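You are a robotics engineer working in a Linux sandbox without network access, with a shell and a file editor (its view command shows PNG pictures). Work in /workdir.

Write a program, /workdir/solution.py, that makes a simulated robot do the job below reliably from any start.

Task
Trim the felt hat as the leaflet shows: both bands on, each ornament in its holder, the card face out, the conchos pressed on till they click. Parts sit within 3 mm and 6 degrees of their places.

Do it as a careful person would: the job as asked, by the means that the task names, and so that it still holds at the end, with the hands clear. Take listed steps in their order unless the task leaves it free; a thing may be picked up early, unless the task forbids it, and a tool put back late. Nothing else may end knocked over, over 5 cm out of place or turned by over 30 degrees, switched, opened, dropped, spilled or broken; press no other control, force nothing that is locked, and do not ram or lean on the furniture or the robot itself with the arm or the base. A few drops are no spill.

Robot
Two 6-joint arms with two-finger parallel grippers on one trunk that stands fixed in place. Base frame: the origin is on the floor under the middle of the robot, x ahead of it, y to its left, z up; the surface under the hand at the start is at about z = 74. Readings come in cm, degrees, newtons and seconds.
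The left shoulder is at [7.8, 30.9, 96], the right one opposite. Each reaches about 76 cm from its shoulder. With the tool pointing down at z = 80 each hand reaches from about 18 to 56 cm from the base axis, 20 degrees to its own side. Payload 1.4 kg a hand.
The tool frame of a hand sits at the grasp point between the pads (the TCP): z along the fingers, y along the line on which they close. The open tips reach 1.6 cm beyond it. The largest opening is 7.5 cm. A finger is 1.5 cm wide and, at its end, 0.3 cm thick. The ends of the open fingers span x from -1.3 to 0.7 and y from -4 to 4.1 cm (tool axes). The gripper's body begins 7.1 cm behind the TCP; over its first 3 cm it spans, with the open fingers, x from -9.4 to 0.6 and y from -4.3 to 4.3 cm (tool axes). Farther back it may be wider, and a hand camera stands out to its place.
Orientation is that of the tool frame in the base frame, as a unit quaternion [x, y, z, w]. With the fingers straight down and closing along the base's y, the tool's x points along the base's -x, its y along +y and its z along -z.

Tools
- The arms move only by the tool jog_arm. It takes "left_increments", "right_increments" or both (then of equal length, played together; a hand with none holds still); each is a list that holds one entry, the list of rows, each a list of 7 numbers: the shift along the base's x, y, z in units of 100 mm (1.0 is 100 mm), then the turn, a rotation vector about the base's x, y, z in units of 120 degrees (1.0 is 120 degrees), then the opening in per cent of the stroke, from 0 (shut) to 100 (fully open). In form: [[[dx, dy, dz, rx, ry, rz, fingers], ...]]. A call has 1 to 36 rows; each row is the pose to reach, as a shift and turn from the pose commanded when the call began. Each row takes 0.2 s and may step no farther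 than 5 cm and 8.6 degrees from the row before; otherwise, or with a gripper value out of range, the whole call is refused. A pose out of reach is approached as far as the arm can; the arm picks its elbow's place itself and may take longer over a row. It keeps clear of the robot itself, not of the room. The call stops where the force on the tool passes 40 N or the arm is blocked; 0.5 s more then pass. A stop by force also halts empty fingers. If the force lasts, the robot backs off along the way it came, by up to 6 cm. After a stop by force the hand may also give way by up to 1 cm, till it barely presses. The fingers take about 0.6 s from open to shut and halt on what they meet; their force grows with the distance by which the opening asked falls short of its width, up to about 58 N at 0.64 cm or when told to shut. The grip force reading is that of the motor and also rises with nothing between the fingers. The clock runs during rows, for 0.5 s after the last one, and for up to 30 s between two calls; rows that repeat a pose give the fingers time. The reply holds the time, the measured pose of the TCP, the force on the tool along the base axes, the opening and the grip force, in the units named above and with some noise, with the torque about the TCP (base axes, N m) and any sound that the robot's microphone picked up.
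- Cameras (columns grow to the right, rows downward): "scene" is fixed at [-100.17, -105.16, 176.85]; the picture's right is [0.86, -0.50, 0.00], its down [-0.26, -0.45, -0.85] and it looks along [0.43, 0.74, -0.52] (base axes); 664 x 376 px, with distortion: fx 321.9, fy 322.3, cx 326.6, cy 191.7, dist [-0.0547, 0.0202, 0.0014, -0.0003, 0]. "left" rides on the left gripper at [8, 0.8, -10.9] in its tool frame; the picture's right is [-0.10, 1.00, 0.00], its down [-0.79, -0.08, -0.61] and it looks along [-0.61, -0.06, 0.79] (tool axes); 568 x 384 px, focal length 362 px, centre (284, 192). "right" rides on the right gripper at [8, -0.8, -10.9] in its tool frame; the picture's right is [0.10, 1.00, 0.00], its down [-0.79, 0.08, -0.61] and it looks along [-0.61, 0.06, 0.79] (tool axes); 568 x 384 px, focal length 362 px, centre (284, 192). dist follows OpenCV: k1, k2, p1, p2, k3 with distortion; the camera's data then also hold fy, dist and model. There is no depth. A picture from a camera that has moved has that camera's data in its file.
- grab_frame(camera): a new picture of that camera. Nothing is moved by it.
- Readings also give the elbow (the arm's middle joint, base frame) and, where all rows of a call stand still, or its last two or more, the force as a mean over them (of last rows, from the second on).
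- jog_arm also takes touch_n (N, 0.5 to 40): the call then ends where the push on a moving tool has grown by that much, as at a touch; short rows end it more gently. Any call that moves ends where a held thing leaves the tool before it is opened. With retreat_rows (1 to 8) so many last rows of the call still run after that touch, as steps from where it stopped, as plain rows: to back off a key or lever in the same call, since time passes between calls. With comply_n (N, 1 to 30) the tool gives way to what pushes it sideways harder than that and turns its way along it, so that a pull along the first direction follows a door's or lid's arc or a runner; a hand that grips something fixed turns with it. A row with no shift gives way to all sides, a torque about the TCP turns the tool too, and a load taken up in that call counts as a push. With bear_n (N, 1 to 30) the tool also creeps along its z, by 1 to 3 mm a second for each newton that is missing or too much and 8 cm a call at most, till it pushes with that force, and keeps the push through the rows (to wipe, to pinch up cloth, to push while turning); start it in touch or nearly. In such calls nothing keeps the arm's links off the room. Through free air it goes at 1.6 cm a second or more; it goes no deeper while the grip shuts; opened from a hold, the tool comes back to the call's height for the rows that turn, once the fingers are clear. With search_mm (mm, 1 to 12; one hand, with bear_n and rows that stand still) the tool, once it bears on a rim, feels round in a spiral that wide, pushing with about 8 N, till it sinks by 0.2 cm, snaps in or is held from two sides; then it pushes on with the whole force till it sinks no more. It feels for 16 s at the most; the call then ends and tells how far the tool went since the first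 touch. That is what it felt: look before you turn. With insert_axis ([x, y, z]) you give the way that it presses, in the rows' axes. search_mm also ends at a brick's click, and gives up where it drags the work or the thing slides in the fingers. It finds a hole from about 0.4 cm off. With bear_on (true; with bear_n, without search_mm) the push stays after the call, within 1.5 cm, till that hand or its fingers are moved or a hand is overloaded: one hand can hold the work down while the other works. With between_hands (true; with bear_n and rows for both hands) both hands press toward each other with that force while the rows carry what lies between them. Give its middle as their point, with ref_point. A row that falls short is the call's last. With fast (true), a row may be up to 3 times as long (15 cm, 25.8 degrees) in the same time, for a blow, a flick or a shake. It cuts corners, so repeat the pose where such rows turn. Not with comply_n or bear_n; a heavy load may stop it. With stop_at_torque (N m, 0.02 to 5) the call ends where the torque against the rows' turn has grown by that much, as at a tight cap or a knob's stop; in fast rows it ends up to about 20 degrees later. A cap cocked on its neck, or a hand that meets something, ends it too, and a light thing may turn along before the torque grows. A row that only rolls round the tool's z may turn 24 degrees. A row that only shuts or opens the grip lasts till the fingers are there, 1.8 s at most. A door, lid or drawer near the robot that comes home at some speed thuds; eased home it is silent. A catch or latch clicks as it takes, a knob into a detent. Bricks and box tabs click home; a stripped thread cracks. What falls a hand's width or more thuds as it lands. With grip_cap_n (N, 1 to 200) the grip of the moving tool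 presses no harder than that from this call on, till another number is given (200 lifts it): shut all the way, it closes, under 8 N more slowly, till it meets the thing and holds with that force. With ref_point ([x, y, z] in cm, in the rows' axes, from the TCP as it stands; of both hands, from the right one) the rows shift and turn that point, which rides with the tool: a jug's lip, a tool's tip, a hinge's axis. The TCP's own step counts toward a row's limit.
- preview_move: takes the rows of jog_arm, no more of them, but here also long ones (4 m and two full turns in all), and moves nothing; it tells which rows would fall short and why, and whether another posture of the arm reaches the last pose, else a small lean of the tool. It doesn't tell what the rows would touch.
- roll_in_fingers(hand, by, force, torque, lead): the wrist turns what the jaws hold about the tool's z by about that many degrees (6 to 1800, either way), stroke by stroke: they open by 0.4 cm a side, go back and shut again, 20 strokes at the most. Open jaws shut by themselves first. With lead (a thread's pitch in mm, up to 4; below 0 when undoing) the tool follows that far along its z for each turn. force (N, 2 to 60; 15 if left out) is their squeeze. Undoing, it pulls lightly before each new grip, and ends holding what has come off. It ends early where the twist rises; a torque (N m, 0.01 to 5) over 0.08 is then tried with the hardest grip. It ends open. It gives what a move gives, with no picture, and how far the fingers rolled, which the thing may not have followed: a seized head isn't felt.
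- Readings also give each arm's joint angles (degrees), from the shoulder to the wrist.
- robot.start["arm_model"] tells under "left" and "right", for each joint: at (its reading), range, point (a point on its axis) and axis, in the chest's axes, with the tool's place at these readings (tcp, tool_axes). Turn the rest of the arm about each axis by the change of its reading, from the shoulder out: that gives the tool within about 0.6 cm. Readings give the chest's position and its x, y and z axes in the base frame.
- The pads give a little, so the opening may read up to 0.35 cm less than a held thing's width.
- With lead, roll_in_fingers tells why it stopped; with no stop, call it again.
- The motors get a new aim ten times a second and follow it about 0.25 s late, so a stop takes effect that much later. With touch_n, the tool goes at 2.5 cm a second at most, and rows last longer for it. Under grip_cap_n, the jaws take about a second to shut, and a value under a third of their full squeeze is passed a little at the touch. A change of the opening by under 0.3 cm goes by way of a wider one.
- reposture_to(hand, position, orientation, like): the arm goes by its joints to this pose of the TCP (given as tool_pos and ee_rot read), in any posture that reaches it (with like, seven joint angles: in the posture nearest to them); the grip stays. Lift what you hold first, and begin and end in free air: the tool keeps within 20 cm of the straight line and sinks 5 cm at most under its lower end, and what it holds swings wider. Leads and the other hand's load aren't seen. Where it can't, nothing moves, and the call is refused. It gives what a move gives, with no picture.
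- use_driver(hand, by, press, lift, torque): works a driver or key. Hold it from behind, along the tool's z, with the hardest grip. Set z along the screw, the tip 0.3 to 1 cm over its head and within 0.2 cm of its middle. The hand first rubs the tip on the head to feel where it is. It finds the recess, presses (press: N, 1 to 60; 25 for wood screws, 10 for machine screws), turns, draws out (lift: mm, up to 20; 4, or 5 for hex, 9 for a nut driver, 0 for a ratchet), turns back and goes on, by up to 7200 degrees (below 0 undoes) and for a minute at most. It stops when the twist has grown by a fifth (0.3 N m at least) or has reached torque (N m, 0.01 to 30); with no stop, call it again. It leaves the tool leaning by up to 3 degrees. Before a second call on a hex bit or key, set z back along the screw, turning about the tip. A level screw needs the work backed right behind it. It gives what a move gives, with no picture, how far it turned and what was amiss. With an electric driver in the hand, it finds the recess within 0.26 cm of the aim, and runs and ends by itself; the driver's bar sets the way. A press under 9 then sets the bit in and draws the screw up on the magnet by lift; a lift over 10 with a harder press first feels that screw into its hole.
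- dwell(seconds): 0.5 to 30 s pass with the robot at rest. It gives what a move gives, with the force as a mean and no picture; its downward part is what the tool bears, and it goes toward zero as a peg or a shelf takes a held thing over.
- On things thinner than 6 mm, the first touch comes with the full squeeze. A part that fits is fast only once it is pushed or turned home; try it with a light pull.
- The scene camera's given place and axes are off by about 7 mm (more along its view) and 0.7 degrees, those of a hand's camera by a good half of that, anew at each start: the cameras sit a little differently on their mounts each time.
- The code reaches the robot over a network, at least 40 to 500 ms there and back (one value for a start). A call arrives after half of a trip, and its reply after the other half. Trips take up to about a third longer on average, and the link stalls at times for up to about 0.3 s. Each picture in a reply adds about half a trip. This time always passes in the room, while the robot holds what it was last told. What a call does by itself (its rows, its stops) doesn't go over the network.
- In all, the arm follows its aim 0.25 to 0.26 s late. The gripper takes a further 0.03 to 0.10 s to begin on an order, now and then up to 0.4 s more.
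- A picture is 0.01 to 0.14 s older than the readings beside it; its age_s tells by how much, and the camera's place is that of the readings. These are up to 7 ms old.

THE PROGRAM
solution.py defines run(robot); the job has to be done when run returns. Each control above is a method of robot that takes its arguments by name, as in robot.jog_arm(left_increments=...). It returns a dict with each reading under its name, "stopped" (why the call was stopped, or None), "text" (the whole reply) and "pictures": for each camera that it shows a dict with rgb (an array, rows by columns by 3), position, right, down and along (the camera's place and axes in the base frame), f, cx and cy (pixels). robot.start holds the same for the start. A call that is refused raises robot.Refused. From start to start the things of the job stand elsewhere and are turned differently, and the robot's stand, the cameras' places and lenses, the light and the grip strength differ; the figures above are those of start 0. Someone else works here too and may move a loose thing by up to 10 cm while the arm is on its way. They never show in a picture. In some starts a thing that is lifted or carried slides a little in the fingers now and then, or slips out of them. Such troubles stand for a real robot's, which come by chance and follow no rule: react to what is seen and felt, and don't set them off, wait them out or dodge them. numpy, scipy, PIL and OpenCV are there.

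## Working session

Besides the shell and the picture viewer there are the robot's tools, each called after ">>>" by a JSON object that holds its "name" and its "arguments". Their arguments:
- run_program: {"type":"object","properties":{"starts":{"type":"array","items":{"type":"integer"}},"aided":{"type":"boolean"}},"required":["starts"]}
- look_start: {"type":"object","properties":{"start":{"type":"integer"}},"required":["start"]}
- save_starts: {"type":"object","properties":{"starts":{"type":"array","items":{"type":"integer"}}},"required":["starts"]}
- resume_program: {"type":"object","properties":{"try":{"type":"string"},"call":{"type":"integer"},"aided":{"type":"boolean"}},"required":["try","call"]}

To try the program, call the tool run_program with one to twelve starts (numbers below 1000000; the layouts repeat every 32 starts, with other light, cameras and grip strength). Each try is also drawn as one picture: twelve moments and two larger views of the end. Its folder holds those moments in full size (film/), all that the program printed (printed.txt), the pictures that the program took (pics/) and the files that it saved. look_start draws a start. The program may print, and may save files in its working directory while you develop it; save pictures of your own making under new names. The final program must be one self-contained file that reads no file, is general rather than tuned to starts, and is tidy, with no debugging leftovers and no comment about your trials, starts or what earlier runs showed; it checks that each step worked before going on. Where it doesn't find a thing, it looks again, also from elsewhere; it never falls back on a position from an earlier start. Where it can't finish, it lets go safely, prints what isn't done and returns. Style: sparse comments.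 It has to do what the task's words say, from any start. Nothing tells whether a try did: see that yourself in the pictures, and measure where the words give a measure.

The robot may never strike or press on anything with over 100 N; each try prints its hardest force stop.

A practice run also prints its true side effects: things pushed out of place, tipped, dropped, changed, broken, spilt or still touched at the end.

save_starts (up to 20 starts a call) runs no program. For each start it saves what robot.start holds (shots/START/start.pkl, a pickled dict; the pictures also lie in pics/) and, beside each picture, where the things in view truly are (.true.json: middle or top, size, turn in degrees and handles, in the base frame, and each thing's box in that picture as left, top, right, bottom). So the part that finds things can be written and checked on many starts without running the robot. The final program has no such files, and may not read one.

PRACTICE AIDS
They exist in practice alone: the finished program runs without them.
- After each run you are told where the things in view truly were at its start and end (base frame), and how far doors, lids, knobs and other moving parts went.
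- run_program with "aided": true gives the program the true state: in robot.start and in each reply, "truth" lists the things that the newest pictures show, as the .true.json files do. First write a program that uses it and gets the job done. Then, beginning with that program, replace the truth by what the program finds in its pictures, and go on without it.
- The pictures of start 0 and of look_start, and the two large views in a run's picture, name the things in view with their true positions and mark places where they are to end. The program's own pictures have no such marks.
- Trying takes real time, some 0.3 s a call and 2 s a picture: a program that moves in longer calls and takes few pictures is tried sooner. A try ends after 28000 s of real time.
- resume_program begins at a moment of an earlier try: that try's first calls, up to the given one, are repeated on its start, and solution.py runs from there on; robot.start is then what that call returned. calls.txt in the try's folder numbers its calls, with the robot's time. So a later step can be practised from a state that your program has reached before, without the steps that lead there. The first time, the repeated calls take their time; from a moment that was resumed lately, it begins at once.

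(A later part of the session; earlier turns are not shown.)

```bash
cd /workdir; ls dev dev/src; wc -l dev/src/*; cat dev/src/80_run.py; cat dev/src/50_job.py
```

```text
dev:
b1.py
ba.py
batch.py
build.sh
c1.py
cal.py
calls.py
dims.py
e1.py
e10.py
e11.py
e2.py
e3.py
e30.py
e31.py
e4.py
e5.py
e6.py
e7.py
e8.py
e9.py
ed.py
em.py
f1.py
f2.py
full.py
g1.py
g2.py
g3.py
h1.py
harness.py
hat.py
held.py
hist.py
ins.py
j1.py
j2.py
j3.py
j4.py
j5.py
j6.py
j7.py
j8.py
joints.py
jumps.py
k.py
k1.py
l1.py
lag.py
lag2.py
layouts.py
leaf.py
lib0.py
lint.py
load.py
m2.py
m3.py
mock.py
ov.py
p1.py
p2.py
p3.py
r1.py
r2.py
r3.py
rim0.py
rim1.py
rim2.py
rim3.py
rim4.py
rows.py
src
src_025
src_028
src_033
src_035
src_039
src_040
src_043
src_ctx5
src_old
stat.py
t1.py
t2.py
t3.py
t4.py
t5.py
t6.py
t7.py
tip.py
tips.py
tr.sh
v1.py
v2.py
v3.py
v4.py
w1.py
w2.py
w3.py
zoom.py

dev/src:
10_geom.py
20_models.py
25_shapes.py
30_vision.py
35_scene.py
37_tip.py
40_motion.py
50_job.py
55_ornament.py
60_concho.py
80_run.py
   124 dev/src/10_geom.py
   193 dev/src/20_models.py
   107 dev/src/25_shapes.py
    92 dev/src/30_vision.py
   296 dev/src/35_scene.py
    71 dev/src/37_tip.py
   314 dev/src/40_motion.py
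   456 dev/src/50_job.py
   261 dev/src/55_ornament.py
   280 dev/src/60_concho.py
    74 dev/src/80_run.py
  2268 total

    # ------------------------------------------------------------ the steps in their order

    def back_off(self):
        """Raise both hands out of whatever they are in."""
        for arm in self.arms.values():
            if arm.asked == 0 and not arm.load:
                arm.set_fingers(2)
            if arm.tool[2, 3] < 92:
                arm.withdraw(5 * UP)

    def put_back(self, arm):
        arm.travel(arm.eased(shift(z=3.6) @ arm.origin))
        arm.look()
        self.let_go(arm)

    def let_go(self, arm):
        """Lower the held thing to where it was taken from."""
        name = arm.load
        arm.slide(arm.origin, 0.3, False)
        arm.set_fingers(arm.grip + 1)
        self.scene.hand_over(name, None, LYING)
        arm.withdraw(6 * UP)

    def recover(self, failure):
        self.back_off()
        if isinstance(failure, (Moved, Dropped)):
            if failure.name in CONCHOS:
                self.scene.put(failure.name, shift(*self.scene[failure.name][:2, 3], TABLE))
            elif failure.name not in RACKS:
                self.find_again('hat' if failure.name in self.done else failure.name)

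    def attempt(self, name, step, *arguments):
        """Try a step several times. If it does not work, leave the hands empty."""
        self.vouched, failure = set(), None
        for self.misses in range(5):
            try:
                if failure:
                    self.recover(failure)
                step(*arguments)
                self.done.append(name)
                trace('DONE', name)
                return True
            except Failed as trouble:
                failure = self.troubles[name] = trouble
                trace('FAILED', name, failure)
                if isinstance(failure, Hopeless):
                    break
        self.back_off()
        if self.holder(name):
            self.put_back(self.holder(name))
        return False

    def trim(self):
        if (self.attempt('survey', self.survey) and self.attempt('hat', self.turn_hat)
                and all(self.attempt(name, self.fit_band, name) for name in ('leather band', 'bead band'))):
            for name in ORDER + CONCHOS:
                if name in ('card', 'flower'):
                    self.attempt('hat', self.place_hat, 49 if name == 'flower' else 99)
                if name not in self.done:
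                    self.attempt(name, self.fit_concho if name in CONCHOS else self.fit_ornament, name)
        for hand, arm in self.arms.items():
            arm.travel(REST[hand])


def run(robot):
    job = Job(robot)
    try:
        job.trim()
    except (Failed, robot.Refused) as failure:
        print(f'Stopped: {failure}')
    for name in ('leather band', 'bead band', *ORDER):
        if name not in job.done:
            print(f'Not done: {name}. {job.troubles.get(name, "")}')


# ---------------------------------------------------------------- the job

REST = {'left': aim((25, 44, 101)), 'right': aim((25, -44, 101))}
SURVEY = {'left': ((27, 30, 99, 0, -4), (30, 36, 98, -50, 0), (27, 22, 100, 55, 0), (36, 36, 98, -100, 0),
                   (34, 16, 98, -60, 0), (32, 10, 101, -20, 8)),
          'right': ((27, -36, 99, 0, -4), (32, -26, 98, -70, 0), (30, -52, 98, 40, 0), (36, -32, 98, 90, 0),
                    (27, -16, 101, 10, 0), (36, -22, 101, 25, 10))}
SIDES = {'feather board': 'left', 'leather band': 'left', 'pick board': 'right', 'bead band': 'right', 'hat': 'right'}
SWEEP = [('left', *view) for view in ((28, 36, 98, 15, -5), (40, 24, 100, 0, 5), (36, 36, 98, -90, -5), (34, 22, 98, 95, -5),
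                                      (40, 38, 100, 0, 12), (38, 10, 99, -10, 7), (42, 26, 98, -105, 0), (44, 28, 98, 80, 0),
                                      (30, 14, 98, -100, 0))]
SWEEP += [('right', *view) for view in ((30, -16, 98, 100, 0), (40, -18, 99, 30, 9), (28, -40, 98, 0, -5), (34, -26, 98, -80, 0),
                                        (40, -40, 100, 0, 8))]
ORDER = ('card', *CONCHOS, 'star', 'heart', 'daisy', 'flower', 'red', 'teal', 'pheasant')
FRONT = -90
ANY_YAW = np.arange(-180, 180, 10)
BRIM = oval(16.4, 15, 0.7, 40)[0]
LOOSE = (1.0, 1.0, 0.4, 2.2, 2.2, 5)


def tip_grasp(point, yaw, pitch):
    """The tool pose that has the fingertips' lowest part at this point."""
    return aim(point, yaw, pitch) @ shift(-0.05 - 0.55 * np.clip(pitch / 15, -1, 1), 0, -1.42)


def crown_touch(off, angle, side, lean, pitch):
    """In the hat's frame: the tool, leaning outward, with the flat of its shut fingertips this far off the crown."""
    cos, sin = np.cos(np.radians(angle)), np.sin(np.radians(angle))
    wall = flat(9.05 * cos, 7.7 * sin, 6.5, np.degrees(np.arctan2(sin / 7.7, cos / 9.05)))
    return wall @ shift(off + 0.2) @ turn('y', lean) @ tip_grasp((0, 0, 0), side, pitch)


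def upright(pose):
    """A stem's pose, set straight in its hole."""
    return flat(*carry(pose, UP) - UP, heading(pose))


def gape(name):
    """How wide the fingers open round an ornament."""
    return 5.5 if name in FEATHERS else 2.6 if name == 'card' else 4.2


def raised(arm, stand, grasp, z):
    """The tool pose that holds a stem this far above its stand. The higher it is, the more its hole lets it lean."""
    return arm.eased(stand @ shift(z=z) @ grasp, min(2 + z * z, 12), inv(grasp)[:3, 3])


def tipped(arm, pose, grasp):
    """The tool pose that grasps a stem. If the arm is nearly stretched, the closing fingers tip the stem toward it in its hole."""
    closing = unit(grasp[:3, 1] * (1, 1, 0))
    angles = [0, *sorted(np.degrees(pose[2, :3] @ closing) + np.array([-2.5, 0, 2.5]), key=abs)]
    return max((pose @ shift(z=1) @ screw(np.r_[0, 0, 0, angle * np.cross(UP, closing)]) @ shift(z=-1) @ grasp
                for angle in angles), key=arm.ease)


def tilt_of(T):
    return np.degrees(np.arccos(min(T[2, 2], 1)))


class Job:
    def __init__(self, robot):
        self.robot, self.scene = robot, Scene()
        self.arms = {hand: Arm(robot, self.scene, hand) for hand in HANDS}
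        self.done, self.troubles, self.vouched = [], {}, set()
        self.misses, self.chance = 0, np.random.default_rng(0)
        self.tip = self.out = self.twist = self.lean = None

    def use(self, hand):
        """An arm to work with; the other one goes out of its way."""
        for other, arm in self.arms.items():
            if other != hand and np.linalg.norm(gap(arm.tool, REST[other])[:3]) > 6:
                arm.travel(REST[other])
        return self.arms[hand]

    def holder(self, name):
        return self.arms.get(self.scene.bearer.get(name))

    def seat(self, name):
        bearer, pose = SEATS[name]
        return self.scene[bearer] @ pose

    def rank(self, arm, options, skip=(), low=0):
        """Of the options (cost, tool poses, opening, result), the cheapest that is within reach and free: (cost, result) or None.

        After a miss the costs are shuffled a little, so that another way gets its turn.
        """
        reachable, ranked = [], []
        for cost, poses, opening, result in options:
            joints = list(itertools.takewhile(lambda q: slack(q) > 2, map(arm.joints_for, poses)))
            if len(joints) == len(poses):
                spare, folds = min(map(slack, joints)), [q[2] for q in joints]
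                strain = (max(0, 12 - spare) / 6) ** 2 + max(0, max(folds) - 125) / 10 + np.interp(min(folds), (24, 36, 48), (3.5, 1, 0))
                reachable.append((cost + strain + 0.7 * self.misses * self.chance.random(), joints, poses, opening, result))
        for cost, joints, poses, opening, result in sorted(reachable, key=lambda option: option[0]):
            if sum(option[0] < cost for option in ranked) >= 12:
                break
            room = arm.clearance(joints, opening, (), skip, low).min()
            if room > -0.3:
                ranked.append((cost + 6 * max(0, 0.6 - room), poses, np.max(opening), result))
        for cost, poses, opening, result in sorted(ranked, key=lambda option: option[0])[:12]:
            if all(arm.allows(T, opening) for T in poses):
                return cost, result

    def take(self, arm, name, grasp, out, opening, width):
        """Close in on a thing against the way out, by sight, and shut the fingers on it. Returns how far the grasp is off."""
        scene = self.scene

        def place(distance):
            T = tipped(arm, scene[name], grasp) if name in RACKS and width < 1 else scene[name] @ grasp
            T = T @ inv(grasp) @ shift(*distance * unit(out)) @ grasp
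            return arm.eased(T) if distance > 1 else T

        def look():
            seen, mark = arm.look(), scene.bearer[name] or name
            trace('take', name, seen)
            if not (seen[name][0] or seen[mark][0] or seen[mark][1] < 12 or mark in self.vouched):
                raise Moved(mark)
            for other in ('hat', *BOARDS):
                near = KINDS[other].solid(carry(inv(scene[other]), place(0)[:3, 3])) < 5
                if near and not seen[other][0] and seen[other][1] > 40 and other not in self.vouched:
                    raise Moved(other)

        clear = np.linalg.norm(out)
        arm.travel(place(clear + 2 * (slack(arm.joints_for(place(clear + 2))) > 3)), opening)
        look()
        arm.slide(place(clear))
        arm.settle(place(clear), tolerance=0.2, tries=2)
        look()
        arm.slide(place(0.25))
        if np.linalg.norm(gap(arm.tool, place(0.25))[:3]) > 2.5:
            arm.withdraw(3 * unit(carry(scene[name], out) - scene[name][:3, 3]))
            raise Failed(f'the fingers land on the {name}')
        arm.settle(place(0), tries=2)
        arm.look()
        arm.settle(place(0), tries=3)
        arm.set_fingers(0, grip_cap_n=30)
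        off, arm.origin = gap(inv(arm.tool) @ place(0), np.eye(4)), arm.tool
        arm.set_fingers(0, grip_cap_n=200)
        arm.grip = arm.opening
        trace('grip', name, arm.grip, off)
        if abs(arm.grip - width) > 0.1 + 0.15 * width:
            arm.set_fingers(opening)
            arm.slide(place(clear))
            raise Moved(name)
        return off

    def recheck(self, arm):
        """Look at the hat again, allowing for what a touch may have moved."""
        scene = self.scene
        marks = self.hat_parts()
        scene.doubt('hat', (0.02, 0.02, 0, 0, 0, 0.05))
        if 'leather band' in marks:
            scene.doubt('leather band', (0.01, 0.01, 0, 0, 0, 0.15))
        seen = arm.look()
        if not any(seen[mark][0] for mark in marks):
            scene.doubt('hat', (0.4, 0.4, 0, 0, 0, 1.5))
            seen.update({mark: scene.track(mark, arm.picture) for mark in marks[::-1]})
            found, expected = np.sum([seen[mark] for mark in marks], 0)
            if not found and expected > 20 and 'hat' not in self.vouched:
                raise Moved('hat')
        trace('look', arm.load, seen)

    def refit(self, arm):
        """Fit the held thing to the last picture: as it was, or slid in the fingers if that fits clearly better."""
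        scene, name, trials = self.scene, arm.load, []
        pivot = inv(scene.value[name])[:3, 3]
        slid = (0.2, 0.2, 0.2, 1, 1, 0) if name in CONCHOS else (0.25, 0.1, 0.25, 2, 5, 2)
        for spread, worth in (((0.02, 0.01, 0.02, 0.1, 0.2, 0.1), 1.25), (slid, 1)):
            trial = scene.copy()
            trial.doubt(name, spread, pivot)
            trials.append((worth * trial.track(name, arm.picture)[0], trial))
        found, trial = max(trials, key=lambda trial: trial[0])
        trace('refit', name, [count for count, _ in trials], gap(trial.value[name], scene.value[name]))
        if found:
            scene.adopt(trial)

    # ------------------------------------------------------------ finding things

    def glance(self, arm, x, y, z, yaw, pitch):
        if slack(arm.joints_for(aim((x, y, z), yaw, pitch))) > 0.5:
            arm.travel(aim((x, y, z), yaw, pitch), STROKE)
        arm.look()
        self.scene.track('fingers', arm.picture)
        return arm.picture

    def find(self, name, centre, radius, yaws, pictures=(), spread=LYING):
        """Locate a thing in these pictures or, failing that, in new ones from other sides."""
        pictures, turns = list(pictures), [0, 45, -45, 80, -80]
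        while len(pictures) < 2 or not self.scene.locate(name, pictures[-5:], centre, radius, yaws, spread):
            if not turns:
                raise Failed(f'the {name} is not to be found')
            arm = self.use('left' if centre[1] > 3 else 'right')
            arm = next((other for other in self.arms.values() if other.load), arm)
            yaw = arm.bearing(centre) + turns.pop(0)
            if self.use(arm.hand).view(centre, (yaw, yaw - 15, yaw + 15), 32, 36, list(KINDS), 94) is not None:
                pictures.append(arm.picture)
        trace('found', name, self.scene[name][:3, 3], heading(self.scene[name]))

    def find_again(self, name):
        """Search round the place where a thing was. If it still lies there, later pictures need not prove it."""
        before = self.scene[name]
        x, y, yaws = *before[:2, 3], heading(before) + np.arange(-42, 43, 7)
        if name in ('leather band', 'bead band'):
            self.find(name, np.array([x, y, TABLE + (0.7 if name == 'leather band' else 1.5)]), 14, ANY_YAW, spread=(1, 1, 0.6, 2, 2, 5))
        else:
            self.find(name, np.array([x, y, TABLE]), 14, yaws)
        if name == 'hat' and 'hat' in self.done:
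            self.find_hat_front()
        if np.linalg.norm((self.scene[name] - before)[:2, 3]) < 1.2:
            self.vouched.add(name)

    def survey(self):
        scene, pictures = self.scene, {}
        for hand, side, board, band, z in (('left', 1, 'feather board', 'leather band', 0.8), ('right', -1, 'pick board', 'bead band', 2)):
            arm = self.use(hand)
            pictures[hand] = [self.glance(arm, *view) for view in SURVEY[hand][:4]]
            self.find(board, np.array([36, 31 * side - 9, TABLE]), 18, FRONT + np.arange(-36, 37, 6), pictures[hand])
            for name, (rack, x) in RACKS.items():
                if rack == board:
                    scene.put(name, shift(x, 11.78, 0.8), (0.06, 0.06, 0.02, 2.5, 2.5, 4), board)
            self.find(band, carry(scene[board], (0, -4, z)), 16, ANY_YAW, pictures[hand], LOOSE)
            pictures[hand] += [self.glance(arm, *view) for view in SURVEY[hand][4:]]
        between = (scene['feather board'] + scene['pick board'])[:3, 3] / 2
        self.find('hat', between + (5, 0, 0), 16, ANY_YAW, pictures['left'][4:5] + pictures['right'][3:])
        behind = np.array([68, between[1], TABLE])
        scene.locate('leaflet', pictures['left'][5:] + pictures['right'][4:], behind, 12, FRONT + np.arange(-24, 25, 4))
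        trace('leaflet', 'leaflet' in scene and (scene['leaflet'][:3, 3], heading(scene['leaflet'])))

    def find_studs(self):
        """The studs tell how the hat is turned."""
        scene = self.scene
        for side in (0, 180, 90, -90):
            there = scene['hat'] @ turn('z', side)
            studs = carry(there, (13.5, 0, 0.5))
            arm = self.use('left' if studs[1] > 3 else 'right')
            yaws = sorted(arm.bearing(studs) + np.arange(-90, 91, 30), key=lambda yaw: abs(wrap(yaw - heading(there) - 180)))
            scene.doubt('hat', (0.1, 0.1, 0, 0, 0, 4))
            seen = arm.view(studs, yaws, 15, 24, (), 88)
            if seen is None:
                continue
            marks = scene.stud_marks(arm.picture)
            trace('studs', marks.max(), marks.argmax(), seen)
            if marks.max() > 0.075:
                scene.put('hat', scene['hat'] @ turn('z', marks.argmax()), (0.3, 0.3, 0.02, 0.05, 0.05, 1))
                scene.track('hat', arm.picture)
                return
            if not seen['hat'][0] and 'hat' not in self.vouched:
                raise Moved('hat')
        raise Failed('the studs are not to be found')

    def find_hat_front(self):
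        if 'leather band' not in self.done:
            return self.find_studs()
        self.scene.doubt('hat', (0.2, 0.2, 0, 0, 0, 6))
        self.view_hat(0)

    # ------------------------------------------------------------ the hat

    def hat_parts(self):
        return [name for name in self.scene.bearer if 'hat' in self.scene.chain(name)]

    def plan_twist(self, move):
        """A part of the hat's move that both hands can follow with the crown between them, and where each touches it.

        The fingers slip least where the oval widens ahead of them.
        """
        plans = []
        for part, across in itertools.product({min(1, most / abs(move[5])) for most in (65, 48, 32)}, range(50, 171, 20)):
            stages, best = [moved(self.scene['hat'], k * part * move) for k in (0, 0.5, 1)], []
            for arm, angle in zip(self.arms.values(), (across, across - 180)):
                touches = itertools.product([angle - heading(stages[1])], (90, -90), (8, 15, 22), (0, 15, -15, 30))
                options = [(abs(touch[2] - 15) / 20 + abs(touch[3]) / 30,
                            [T @ crown_touch(off, *touch) for T in stages for off in (-1.5, 2)], 0, touch) for touch in touches]
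                best.append(self.rank(arm, options, ['hat']))
            if all(best):
                costs, touches = zip(*best)
                slip = np.sign(move[5]) * np.sin(np.radians(2 * touches[0][0]))
                plans.append((sum(costs) + slip - part * abs(move[5]) / 15, part * move, touches))
        if not plans:
            raise Failed('the hat cannot be turned')
        return min(plans, key=lambda plan: plan[0])[1:]

    def twist_hat(self, move):
        scene, (move, touches) = self.scene, self.plan_twist(move)
        trace('twist', move, touches)
        self.use('left')
        for arm, touch in zip(self.arms.values(), touches):
            arm.travel(arm.eased(shift(z=6) @ scene['hat'] @ crown_touch(2, *touch)), 0)
            self.recheck(arm)
        turning = [(k, -0.2, 8) for k in np.linspace(0, 1, int(abs(move[5]) / 7) + 2)]
        for k, off, force in [(0, 2, 0), (0, 0.8, 0), (0, 0, 0.5), (0, -0.2, 4), *turning, (1, 0, 4), (1, 0.3, 0.5), (1, 2, 0)]:
            hat = moved(scene['hat'], k * move)
            for arm, touch in zip(self.arms.values(), touches):
                goal = hat @ crown_touch(off, *touch)
                arm.bear(goal, force * unit((hat - goal)[:3, 3] * (1, 1, 0)))
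                trace('squeeze', arm.hand, k, off, gap(goal, arm.tool)[:3], arm.reply[arm.hand + '_wrist_force'], tru('hat'))
        for arm in self.arms.values():
            arm.withdraw(6 * UP)
        self.find_moved_hat(moved(scene['hat'], move))

    def push_hat(self, move):
        """Shift the hat by this much or by a part of it, with the parted fingers against its crown. Returns whether a hand could."""
        scene, hat, options = self.scene, self.scene['hat'], []
        for part, off, pitch, z in itertools.product((1, 0.6), (0, 20, -20, 45, -45), (0, 6, -8), (5.2, 6.5)):
            way = part * carry(turn('z', off), move) * np.cos(np.radians(off))
            grasp = aim(hat[:3, 3] + (z + 1.2) * UP, np.degrees(np.arctan2(-way[1], -way[0])), pitch)
            backs = np.arange(12, 6, -0.1)
            tips = carry(grasp, [(0.7, -2.5, 1.2), (0.7, 2.5, 1.2)]) - backs[:, None, None] * unit(way)
            touch = shift(*-backs[np.argmax(hat_solid(carry(inv(hat), tips)).min(1) < 0)] * unit(way)) @ grasp
            start, end = shift(*-0.8 * unit(way)) @ touch, shift(*way) @ touch
            if scene.distance(carry(shift(*way) @ hat, BRIM), self.hat_parts()).min() > 0:
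                options.append((abs(off) / 20 - 3 * part, [shift(z=7) @ start, start, end], 5, (way, inv(hat) @ start, inv(hat) @ end)))
        plans = [(*plan, hand) for hand, arm in self.arms.items() if (plan := self.rank(arm, options, ['hat'], 0.5))]
        if plans:
            _, (way, start, end), hand = min(plans, key=lambda plan: plan[0])
            trace('push hat', hand, way)
            arm = self.use(hand)
            arm.travel(shift(z=7) @ hat @ start, 5)
            self.recheck(arm)
            arm.slide(scene['hat'] @ start)
            arm.settle(scene['hat'] @ start, tolerance=0.2)
            arm.slide(scene['hat'] @ end, 0.3, False)
            arm.withdraw(-unit(way))
            arm.withdraw(7 * UP)
            self.find_moved_hat(shift(*way) @ scene['hat'])
        return bool(plans)

    def find_moved_hat(self, expected):
        self.scene.put('hat', flat(*expected[:2, 3], TABLE, heading(expected)), (2, 2, 0.02, 0.05, 0.05, 10))
        self.find('hat', self.scene['hat'][:3, 3], 8, heading(expected) + np.arange(-70, 71, 7))
        self.find_hat_front()

    def turn_hat(self):
        """Turn the hat on the spot till its holder side is toward the robot."""
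        self.find_studs()
        goal = flat(*self.scene['hat'][:3, 3], FRONT)
        for _ in range(6):
            move = gap(goal, self.scene['hat']) * (1, 1, 0, 0, 0, 1)
            if abs(move[5]) < 9:
                return
            self.twist_hat(move)
        raise Failed('the hat does not turn')

    def place_hat(self, reach):
        """Shift the hat to a free place if it is close to the robot, or if its holders are beyond this reach of the left hand."""
        scene, shifts = self.scene, np.array([(x, y, 0) for x in range(-10, 11) for y in range(9)])
        for _ in range(3):
            free = scene.distance(carry(scene['hat'], BRIM) + shifts[:, None], self.hat_parts()).min(1) > 0.3
            stretch = np.linalg.norm((self.seat('red')[:3, 3] + shifts - BASE['left'])[:, :2], axis=1)
            cramp = np.maximum(36 - scene['hat'][0, 3] - shifts[:, 0], 0)
            cost = np.maximum(stretch, reach) + 2 * cramp + 0.4 * np.linalg.norm(shifts, axis=1)
            move = shifts[np.argmin(cost + 99 * (~free & shifts.any(1)))]
            if np.linalg.norm(move) < 2.5 or not self.push_hat(move):
                return

    # ------------------------------------------------------------ the bands

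    def band_grasps(self, name):
        """Grasps across the band; the leather's wall leans inward, and the fingers lean with it."""
        ring, lean = (oval(9.85, 8.49, 1.5, 30), 6) if name == 'leather band' else (oval(9.97, 8.6, -0.55, 30), 0)
        return [(abs(pitch - 5) / 30, flat(*P, np.degrees(np.arctan2(T[1], T[0]))) @ turn('x', -lean) @ tip_grasp((0, 0, 0), way, pitch))
                for P, T in zip(*ring) for way in (0, 180) for pitch in (-10, 5, 20, 32)]

    def band_seats(self, name):
        return [self.seat(name) @ turn('z', spin) for spin in ((0,) if name == 'leather band' else (0, 180))]

    def lift_band(self, name):
        scene, plans = self.scene, []
        grasps, top = self.band_grasps(name), 13.3 - SEATS[name][1][2, 3]
        options = [(cost, [scene[name] @ grasp, shift(z=4) @ scene[name] @ grasp, *(seat @ shift(z=z) @ grasp for z in (top - 5, top))],
                    (2.2, 2.2, 0.5, 0.5), grasp)
                   for cost, grasp in grasps for seat in self.band_seats(name)]
        for hand, arm in self.arms.items():
            if plan := self.rank(arm, options, (), 0.3):
                plans.append((*plan, hand))
        if not plans:
            raise Failed(f'no hand can bring the {name} to the hat')
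        _, grasp, hand = min(plans, key=lambda plan: plan[0])
        arm, width = self.use(hand), 0.33 if name == 'leather band' else 0.68
        trace('plan', name, hand, grasp[:3, 3], heading(grasp), tilt_of(grasp @ DOWN), [plan[0] for plan in plans])
        off = self.take(arm, name, grasp, 2.6 * UP, 2.4, width)
        scene.put(name, screw(off * (1, 0, 1, 0, 1, 0)) @ inv(grasp), (0.15, 0.15, 0.15, 2, 2, 2), hand, grasp[:3, 3])
        arm.withdraw(4 * UP)
        arm.look()
        self.refit(arm)

    def lower_band(self, arm, name):
        """Lower the band over the crown till the inner finger has no more room; from there it slides home."""
        scene, rest = self.scene, SEATS[name][1][2, 3]

        def ease(seat, z):
            return slack(arm.joints_for(seat @ shift(z=z) @ inv(scene.value[name])))

        seats = [seat for seat in self.band_seats(name) if ease(seat, 13.3 - rest) > 0.5]
        if not seats:
            raise Failed('the hat is out of reach')
        spin = inv(self.seat(name)) @ max(seats, key=lambda seat: ease(seat, 6))

        def goal(z):
            held = scene.value[name]
            outward = unit(inv(held)[:3, 3] * (1, 1, 0)) * (0.25 if z < 9 else 0)
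            return self.seat(name) @ spin @ shift(*outward + (0, 0, z - rest)) @ inv(held), held[:3, 3]

        arm.travel(goal(13.3)[0])
        self.recheck(arm)
        self.refit(arm)
        heights = np.arange(8, rest, -0.2)
        room = arm.clearance([arm.joints_for(goal(z)[0]) for z in heights], arm.grip + 0.3)
        lowest = heights[max(np.argmax(np.r_[room, -1] < 0) - 1, 0)]
        for z in (12.2, 9.5, lowest + 1.2):
            arm.slide(goal(z)[0], pace=0.4)
            arm.settle(*goal(z), 0.15, 2)
            self.recheck(arm)
            self.refit(arm)
        arm.settle(*goal(lowest), 0.15, 2)
        trace('release', name, lowest, self.misfit(name))
        arm.set_fingers(arm.grip + 0.6)
        scene.put(name, SEATS[name][1] @ spin, (0.12, 0.12, 0.4, 1.5, 1.5, 3), 'hat')
        scene.doubt('hat', (0.3, 0.3, 0, 0, 0, 1))
        arm.withdraw(-2.5 * arm.tool[:3, 2])
        arm.set_fingers(arm.grip + 2)
        arm.withdraw((11 - lowest) * UP)

    def view_hat(self, angle):
        """Look at the hat's holder side, if possible with the hand that is nearer. Returns the edge points found, by name."""
        point = carry(self.scene['hat'] @ turn('z', angle), (0, -9, 2.5))
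        for arm in sorted(self.arms.values(), key=lambda arm: np.linalg.norm(arm.tool[:3, 3] - point)):
            if seen := self.use(arm.hand).view(point, arm.bearing(point) + np.array([0, 20, -20, 40, -40]), 40, 24, list(SEATS)):
                trace('check', seen)
                return Counter({name: found for name, (found, _) in seen.items()})
        return Counter()

    def band_seated(self, name):
        scene, found = self.scene, self.view_hat(-35) + self.view_hat(35)
        if not found[name] and not found['hat'] and 'hat' not in self.vouched:
            raise Moved('hat')
        pose, rest = scene.value[name], SEATS[name][1][2, 3]
        trace('band', name, self.misfit(name))
        if not found[name] or abs(pose[2, 3] - rest) > 0.3 or tilt_of(pose) > 2:
            return False
        scene.put(name, flat(*pose[:2, 3], rest, heading(pose)), (0.08, 0.08, 0.02, 0.1, 0.1, 0.8), 'hat')
        self.view_hat(0)
        return True

    def fit_band(self, name):
        if self.scene.bearer[name] == 'hat':
            self.scene.doubt(name, (0.15, 0.15, 0.5, 2, 2, 6))
            if self.band_seated(name):
                return
        if not self.holder(name):
            self.lift_band(name)
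        self.lower_band(self.holder(name), name)
        if not self.band_seated(name):
            raise Failed(f'the {name} is not seated')
```

```bash
cd /workdir; cat dev/src/40_motion.py
```

```text
# ---------------------------------------------------------------- motion

STROKE = 7.5
TIPS = 1.3 * UP
GIVE = np.array([0.4, 0.4, 0.4, 0.69, 2.6, 2.6])
JITTER = np.array([0.13, 0.18, 0.18, 0.14, 0.12, 0.15])
# Balls (x, y, z, radius) that fill a finger, the gripper's body with its camera, and the wrist with its motor.
FINGER = np.array([(x, y, z, radius) for front, back, count, y, z, radius in (
    (0.5, -0.4, 2, 0.15, 1.21, 0.2), (0.5, -1.1, 2, 0.2, 0.4, 0.25), (0.5, -1.9, 4, 0.3, -0.8, 0.3), (0.3, -3.4, 5, 0.5, -2.5, 0.5),
    (0, -5.6, 6, 1, -4.4, 0.8), (-0.3, -8.5, 6, 1.5, -6, 1.1)) for x in np.linspace(front, back, count)])
PALM = np.array([(x, y, -8.6, 1.5) for x in np.linspace(-8, -0.9, 5) for y in (-2.9, -1, 1, 2.9)]
                + [(-4.4, 0, z, 3.2) for z in (-12, -14.3, -16.6)] + [(0.5, 0, -12.5, 1.5), (3.5, 0, -12.5, 2), (8.6, 0, -11.8, 2.7)])
MOTOR = np.array([(0, 0, 3.7, 3.2), (-5.5, 0, 7.2, 3.5), *((-7.9, y, z, 1.9) for y in (-1.2, 1.2) for z in (6, 8.6))])


class Failed(Exception):
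    pass


class Hopeless(Failed):
    """A failure that another try would not mend."""


class Moved(Failed):
    def __init__(self, name):
        super().__init__(f'the {name} is not where it was')
        self.name = name


class Dropped(Failed):
    def __init__(self, name):
        super().__init__(f'the {name} slipped out of the fingers')
        self.name = name


def friction(q):
    return np.array([0.35, 0.82 + 0.85 * np.sin(np.radians(q[1])), 0.76, 0.66, 0.58, 0.6])


def arm_balls(frames, opening, cargo=(), low=0):
    """Balls that fill an arm. Fingertips that are meant to come down near a surface count as so much higher (low)."""
    _, elbow, wrist, _, tool = frames
    finger = FINGER + (0, opening / 2, 0, 0)
    balls = np.vstack([finger, finger * (1, -1, 1, 1), PALM, *cargo])
    points = np.r_[carry(tool, balls[:, :3]) + np.outer(balls[:, 2] > 0, low * UP), carry(wrist, MOTOR[:, :3]),
                   np.linspace(wrist[:3, 3], elbow[:3, 3], 6)]
    return np.c_[points, np.r_[balls[:, 3], MOTOR[:, 3], [3.4] * 6]]


class Arm:
    def __init__(self, robot, scene, hand):
        self.robot, self.scene, self.hand = robot, scene, hand
        self.heard, self.grip, self.origin = '', 0, None
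        self.read(robot.start)
        scene.trust_start(hand)
        self.sent, self.asked = self.reading, self.opening
        self.bias, self.trim, self.adrift = np.zeros(6), 0.8, False
        self.picture = self.develop(robot.start)

    def read(self, reply):
        self.reply = reply
        self.heard += str(reply.get('heard', ''))
        self.reading = frame(Rotation.from_quat(reply[self.hand + '_ee_rot']).as_matrix(), reply[self.hand + '_tool_pos'])
        self.opening = reply[self.hand + '_grip_width']
        self.q = inverse(self.hand, self.reading)
        self.scene.advance(self.hand, self.q)

    def develop(self, reply):
        return Picture(self.hand, reply['pictures'][self.hand], self.q, self.opening)

    def look(self):
        """Take a picture and fit the things in it. Returns (found, expected) edge points by name."""
        reply = self.robot.grab_frame(camera=self.hand)
        self.heard += str(reply.get('heard', ''))
        self.picture = self.develop(reply)
        self.seen = self.scene.watch(self.picture)
        return self.seen

    @property
    def tool(self):
        self.scene.joints[self.hand] = self.q
        return self.scene[self.hand]

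    @property
    def load(self):
        return next((name for name, holder in self.scene.bearer.items() if holder == self.hand), None)

    def joints_for(self, T):
        q = inverse(self.hand, inv(self.scene.value[self.hand, 'stand']) @ T)
        return None if q is None else q - self.scene.error(self.hand)

    def ease(self, T):
        """Below 0 near a joint's end or the arm's full stretch, where it follows its command badly."""
        q = self.joints_for(T)
        return -99 if q is None else min(slack(q) - 4, q[2] - 42, 0)

    def eased(self, T, most=12, point=(0, 0, 0)):
        """A pose, leant about a point of the tool toward the shoulder if the wrist is too far off otherwise."""
        if not self.ease(T):
            return T
        axis, at = np.cross(unit((T[:3, 3] - BASE[self.hand]) * (1, 1, 0)), UP), shift(*point)
        return max((moved(T @ at, np.r_[0, 0, 0, angle * axis]) @ inv(at) for angle in np.linspace(0, most, 5)), key=self.ease)

    def rows(self, poses):
        fingers = float(np.clip(100 * self.asked / STROKE, 0, 100))
        steps = np.round([gap(T, self.sent) / (10, 10, 10, 120, 120, 120) for T in poses], 7).tolist()
        return {self.hand + '_increments': [[[*step, fingers] for step in steps]]}

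    def allows(self, T, opening=STROKE):
        """Whether the robot agrees that the tool gets there; it is asked only near its body, and judges by the present opening."""
        q = self.joints_for(T)
        if q[2] < 125 and (T[0, 3] > 31 or T[2, 3] > 93):
            return True
        if self.asked > opening + 0.2:
            self.set_fingers(opening)
        raised = np.array([0.6 * q[0], 0, 100, 80, 0, q[5]])
        poses = [forward(self.hand, joints) for joints in ((self.q + raised) / 2, raised, (raised + 4 * q) / 5, q + (0, -1, 2, -1, 0, 0))]
        return "robot's body" not in self.robot.preview_move(**self.rows(poses))['text']

    def play(self, poses, opening=None, **options):
        """Command these poses, one a row. Returns why the robot stopped early, or None."""
        self.asked = self.asked if opening is None else opening
        steps = []
        for last, T in zip([self.sent, *poses], poses):
            d = gap(T, last)
            n = int(max(np.linalg.norm(d[:3]) / 4.5, np.linalg.norm(d[3:]) / 8)) + 1
            steps += [moved(last, d * k / n) for k in range(1, n)] + [T]
        for k in range(0, len(steps), 36):
            self.read(self.robot.jog_arm(**self.rows(steps[k:k + 36]), **options))
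            self.sent = steps[k:k + 36][-1]
            stop = self.reply['stopped'] or ('short' in self.reply['text'] and 'a row fell short')
            if stop:
                self.anchor()
            if self.load and self.asked == 0 and (self.opening < 0.5 * self.grip - 0.04 or 'left the' in str(stop)):
                name = self.load
                self.scene.hand_over(name, None, np.zeros(6))
                raise Dropped(name)
            if stop:
                return stop
        return None

    def anchor(self):
        """After a stop the arm's command is unknown, so it is sent to the pose in which it stands."""
        self.sent, self.trim, self.adrift = self.reading, 0.9, False
        position, orientation, joints = (self.reply[f'{self.hand}_{key}'] for key in ('tool_pos', 'ee_rot', 'joint angles'))
        try:
            self.read(self.robot.reposture_to(hand=self.hand, position=position, orientation=orientation, like=joints))
        except self.robot.Refused:
            self.adrift = True

    def follow(self, path, pace=1.0, free=True, strain=0.0):
        """Run along a joint path. Each joint's command leads by its friction and by a bias that is learnt in free air."""
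        poses, last = [], self.q
        for q in path:
            speed = max(np.linalg.norm(gap(forward(self.hand, q), forward(self.hand, last))[:3]) / 2.2, np.abs(q - last).max() / 6)
            n = int(speed / pace) + 1
            lead = self.bias + strain + friction(q) * np.clip((q - last) / 0.05, -1, 1)
            poses += [forward(self.hand, last + (q - last) * k / n + lead) for k in range(1, n + 1)]
            last = q
        stop = self.play(poses + poses[-1:] * (min(2, len(poses) - 1) + 3 * (last[2] < 48)))
        if free and not stop:
            self.bias = np.clip(self.bias + self.trim * np.clip(last - self.q, -1.2 * self.trim, 1.2 * self.trim), -2, 2)
            self.trim = max(0.25, 0.7 * self.trim)
        return stop

    def straight(self, start, goal):
        d = gap(goal, start)
        n = int(max(np.linalg.norm(d[:3]), np.linalg.norm(d[3:]) / 4)) + 1
        path = [self.joints_for(moved(start, d * k / n)) for k in range(1, n + 1)]
        return path if min(map(slack, path)) > 0.5 else None

    def slide(self, goal, pace=0.6, free=True):
        path = self.straight(self.tool, goal)
        if path is None:
            raise Failed('a place is out of reach')
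        return self.follow(path, pace, free)

    def withdraw(self, way, pace=0.4):
        """Move the tool, or what it holds, along a vector as far as the arm reaches."""
        start, point = self.tool, self.scene.value[self.load][:3, 3] if self.load else TIPS
        for part in np.arange(1, 0.1, -0.1):
            goal = self.eased(shift(*part * way) @ start, min(12, 3 * np.linalg.norm(way)), point)
            if path := self.straight(start, goal):
                self.follow(path, pace)
                if carry(goal - self.tool, point) @ unit(way) > 0.7:
                    self.follow(path[-1:], pace)
                return

    def set_fingers(self, opening, **options):
        return self.play([self.sent] * 2, opening, **options)

    def jacobian(self, point):
        """Shift and turn of a point of the tool for a degree of each joint."""
        at, q = shift(*point), self.q + self.scene.error(self.hand)
        return np.array([gap(forward(self.hand, q + 0.01 * e) @ at, forward(self.hand, q) @ at) / 0.01 for e in np.eye(6)]).T

    def bear(self, goal, force):
        """Step to a pose in which the fingertips press with this force: the soft joints are sent farther by what they give."""
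        if slack(q := self.joints_for(goal)) > 0:
            self.follow([q], 1.2, not force.any(), GIVE * (force @ self.jacobian(TIPS)[:3]))

    def nudge(self, goal, point=(0, 0, 0), free=True):
        """One small step that brings a point of the tool to its goal, by as few joints as will do: each adds jitter."""
        weight = np.array([1, 1, 0.6, 0.06, 0.06, 0.06])
        J, options = self.jacobian(point) * weight[:, None], []
        want = gap(goal @ shift(*point), self.tool @ shift(*point)) * weight
        for used in itertools.product((0, 1), repeat=6):
            part = J * used
            change = np.linalg.solve(part.T @ part + 3e-4 * np.eye(6), part.T @ want)
            options.append((np.sum((J @ change - want) ** 2) + 0.7 * np.sum((part * JITTER) ** 2), change))
        return self.follow([self.q + min(options, key=lambda option: option[0])[1]], free=free)

    def settle(self, goal, point=(0, 0, 0), tolerance=0.1, tries=4):
        for _ in range(tries):
            left = gap(goal @ shift(*point), self.tool @ shift(*point))
            if np.linalg.norm(left * (1, 1, 0.5, 0.04, 0.04, 0.04)) < tolerance:
                break
            self.nudge(goal, point)

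    def clearance(self, joints, opening, cargo=(), skip=(), low=0):
        """The least distance between the arm, with what it carries, and the room, for each posture."""
        balls = np.array([arm_balls(self.scene.links(self.hand, q), width, cargo, low)
                          for q, width in zip(joints, np.broadcast_to(opening, len(joints)))])
        return (self.scene.distance(balls[..., :3], skip) - balls[..., 3]).min(1)

    def cargo(self):
        if not self.load:
            return ()
        balls = KINDS[self.load].balls
        return np.c_[carry(self.scene.value[self.load], balls[:, :3]), balls[:, 3]]

    def waypoints(self, T, count, rng):
        """Postures above and behind a pose."""
        stops = []
        for k in range(count):
            inward = (BASE[self.hand] - T[:3, 3]) * (1, 1, 0) * rng.uniform(0, 0.4) * (k % 3 == 1)
            q = self.joints_for(shift(*inward + rng.normal(0, 2 * k / count, 3) + (0, 0, rng.uniform(1, 16))) @ T)
            if k % 3 == 2 or slack(q) < 3:
                lift = rng.uniform(3, 35)
                q = self.joints_for(T) + (0, -lift, lift * rng.uniform(0, 1.2), 0, 0, 0) + rng.normal(0, (4, 0, 0, 15, 8, 12))
            if slack(q) > 3 and q[2] < 130:
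                stops.append(q)
        return stops

    def route(self, goal, opening):
        """A short joint path through free air, from a road map whose legs are tested as they are needed."""
        end = self.joints_for(goal)
        if slack(end) < 0.5:
            raise Failed('a place is out of reach')
        cargo, rng = self.cargo(), np.random.default_rng(0)
        room, ends = self.clearance([self.q, end], opening, cargo), np.array([self.tool[:3, 3], goal[:3, 3]])

        def free(path):
            places = np.array([self.scene.links(self.hand, q)[-1, :3, 3] for q in path])
            wanted = np.minimum(2.2, (room + 0.25 * np.linalg.norm(places[:, None] - ends, axis=2)).min(1) - 0.3)
            return self.clearance(path, opening, cargo) > wanted

        for count in (0, 18, 60, 150):
            nodes = np.array([self.q, end, *self.waypoints(self.tool, count, rng), *self.waypoints(goal, count, rng)])
            nodes = nodes[np.r_[True, True, free(nodes)[2:]]]
            lengths = np.abs((nodes[:, None] - nodes) * (1, 1, 1, 0.6, 0.6, 0.3)).max(2) + 4
            tested = set()
            while len(tested) < 400 and (before := dijkstra(lengths, False, 1, True)[1])[0] >= 0:
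                way = [0]
                while way[-1] != 1:
                    way.append(before[way[-1]])
                for a, b in sorted(set(map(tuple, np.sort([way[:-1], way[1:]], 0).T)) - tested):
                    tested.add((a, b))
                    if not free(np.linspace(nodes[a], nodes[b], int(lengths[a, b] / 1.5) + 1)[1:-1]).all():
                        lengths[a, b] = lengths[b, a] = 0
                        break
                else:
                    return nodes[way[1:]]
        raise Failed('there is no free way')

    def travel(self, goal, opening=None):
        """Go to a pose through free air. Fingers that are to open wider do so on arrival."""
        if self.adrift:
            self.anchor()
        if opening is not None and opening < self.asked - 0.2:
            self.set_fingers(opening)
        corners = self.route(goal, self.opening)
        self.trim = max(self.trim, 0.5)
        stop = self.follow([q for q in corners for _ in range(2)][:-1], pace=0.7 if self.load else 1.0)
        if stop and np.abs(self.q - corners[-1]).max() > 3:
            raise Failed(f'the {self.hand} arm stopped on its way: {stop}')
        if opening is not None and opening > self.asked + 0.2:
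            self.set_fingers(opening)

    def bearing(self, point):
        return np.degrees(np.arctan2(*(point - BASE[self.hand])[1::-1]))

    def gaze(self, target, distance, yaw, tilt):
        """The tool pose whose camera sees the target above the fingers, along yaw and tilted from the vertical."""
        T = aim((0, 0, 0), yaw, tilt - 26)
        return shift(*(target - distance * aim((0, 0, 0), yaw, tilt)[:3, 2] - (T @ MOUNT[self.hand])[:3, 3])) @ T

    def view(self, target, yaws, tilt=35, distance=22, skip=(), floor=TABLE):
        """Look at a point from a free place, along one of the yaws (the first is best). Returns None if there is none."""
        options = []
        for (k, yaw), lean, more in itertools.product(enumerate(yaws), (0, -10, 10, -20, 20), (0, 4, 9, 16)):
            T = self.gaze(target, distance + more, yaw, tilt + lean)
            if slack(self.joints_for(T)) > 5 and T[2, 3] > floor:
                options.append((k + abs(lean) / 12 + more / 5, T))
        opening = self.opening if self.load else STROKE
        for _, T in sorted(options, key=lambda option: option[0]):
            if (self.clearance([self.joints_for(T)], opening, self.cargo())[0] > 2
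                    and self.scene.clear_line((T @ MOUNT[self.hand])[:3, 3], target, skip) and self.allows(T)):
                try:
                    self.travel(T, None if self.load else STROKE)
                except Failed:
                    continue
                return self.look()
```

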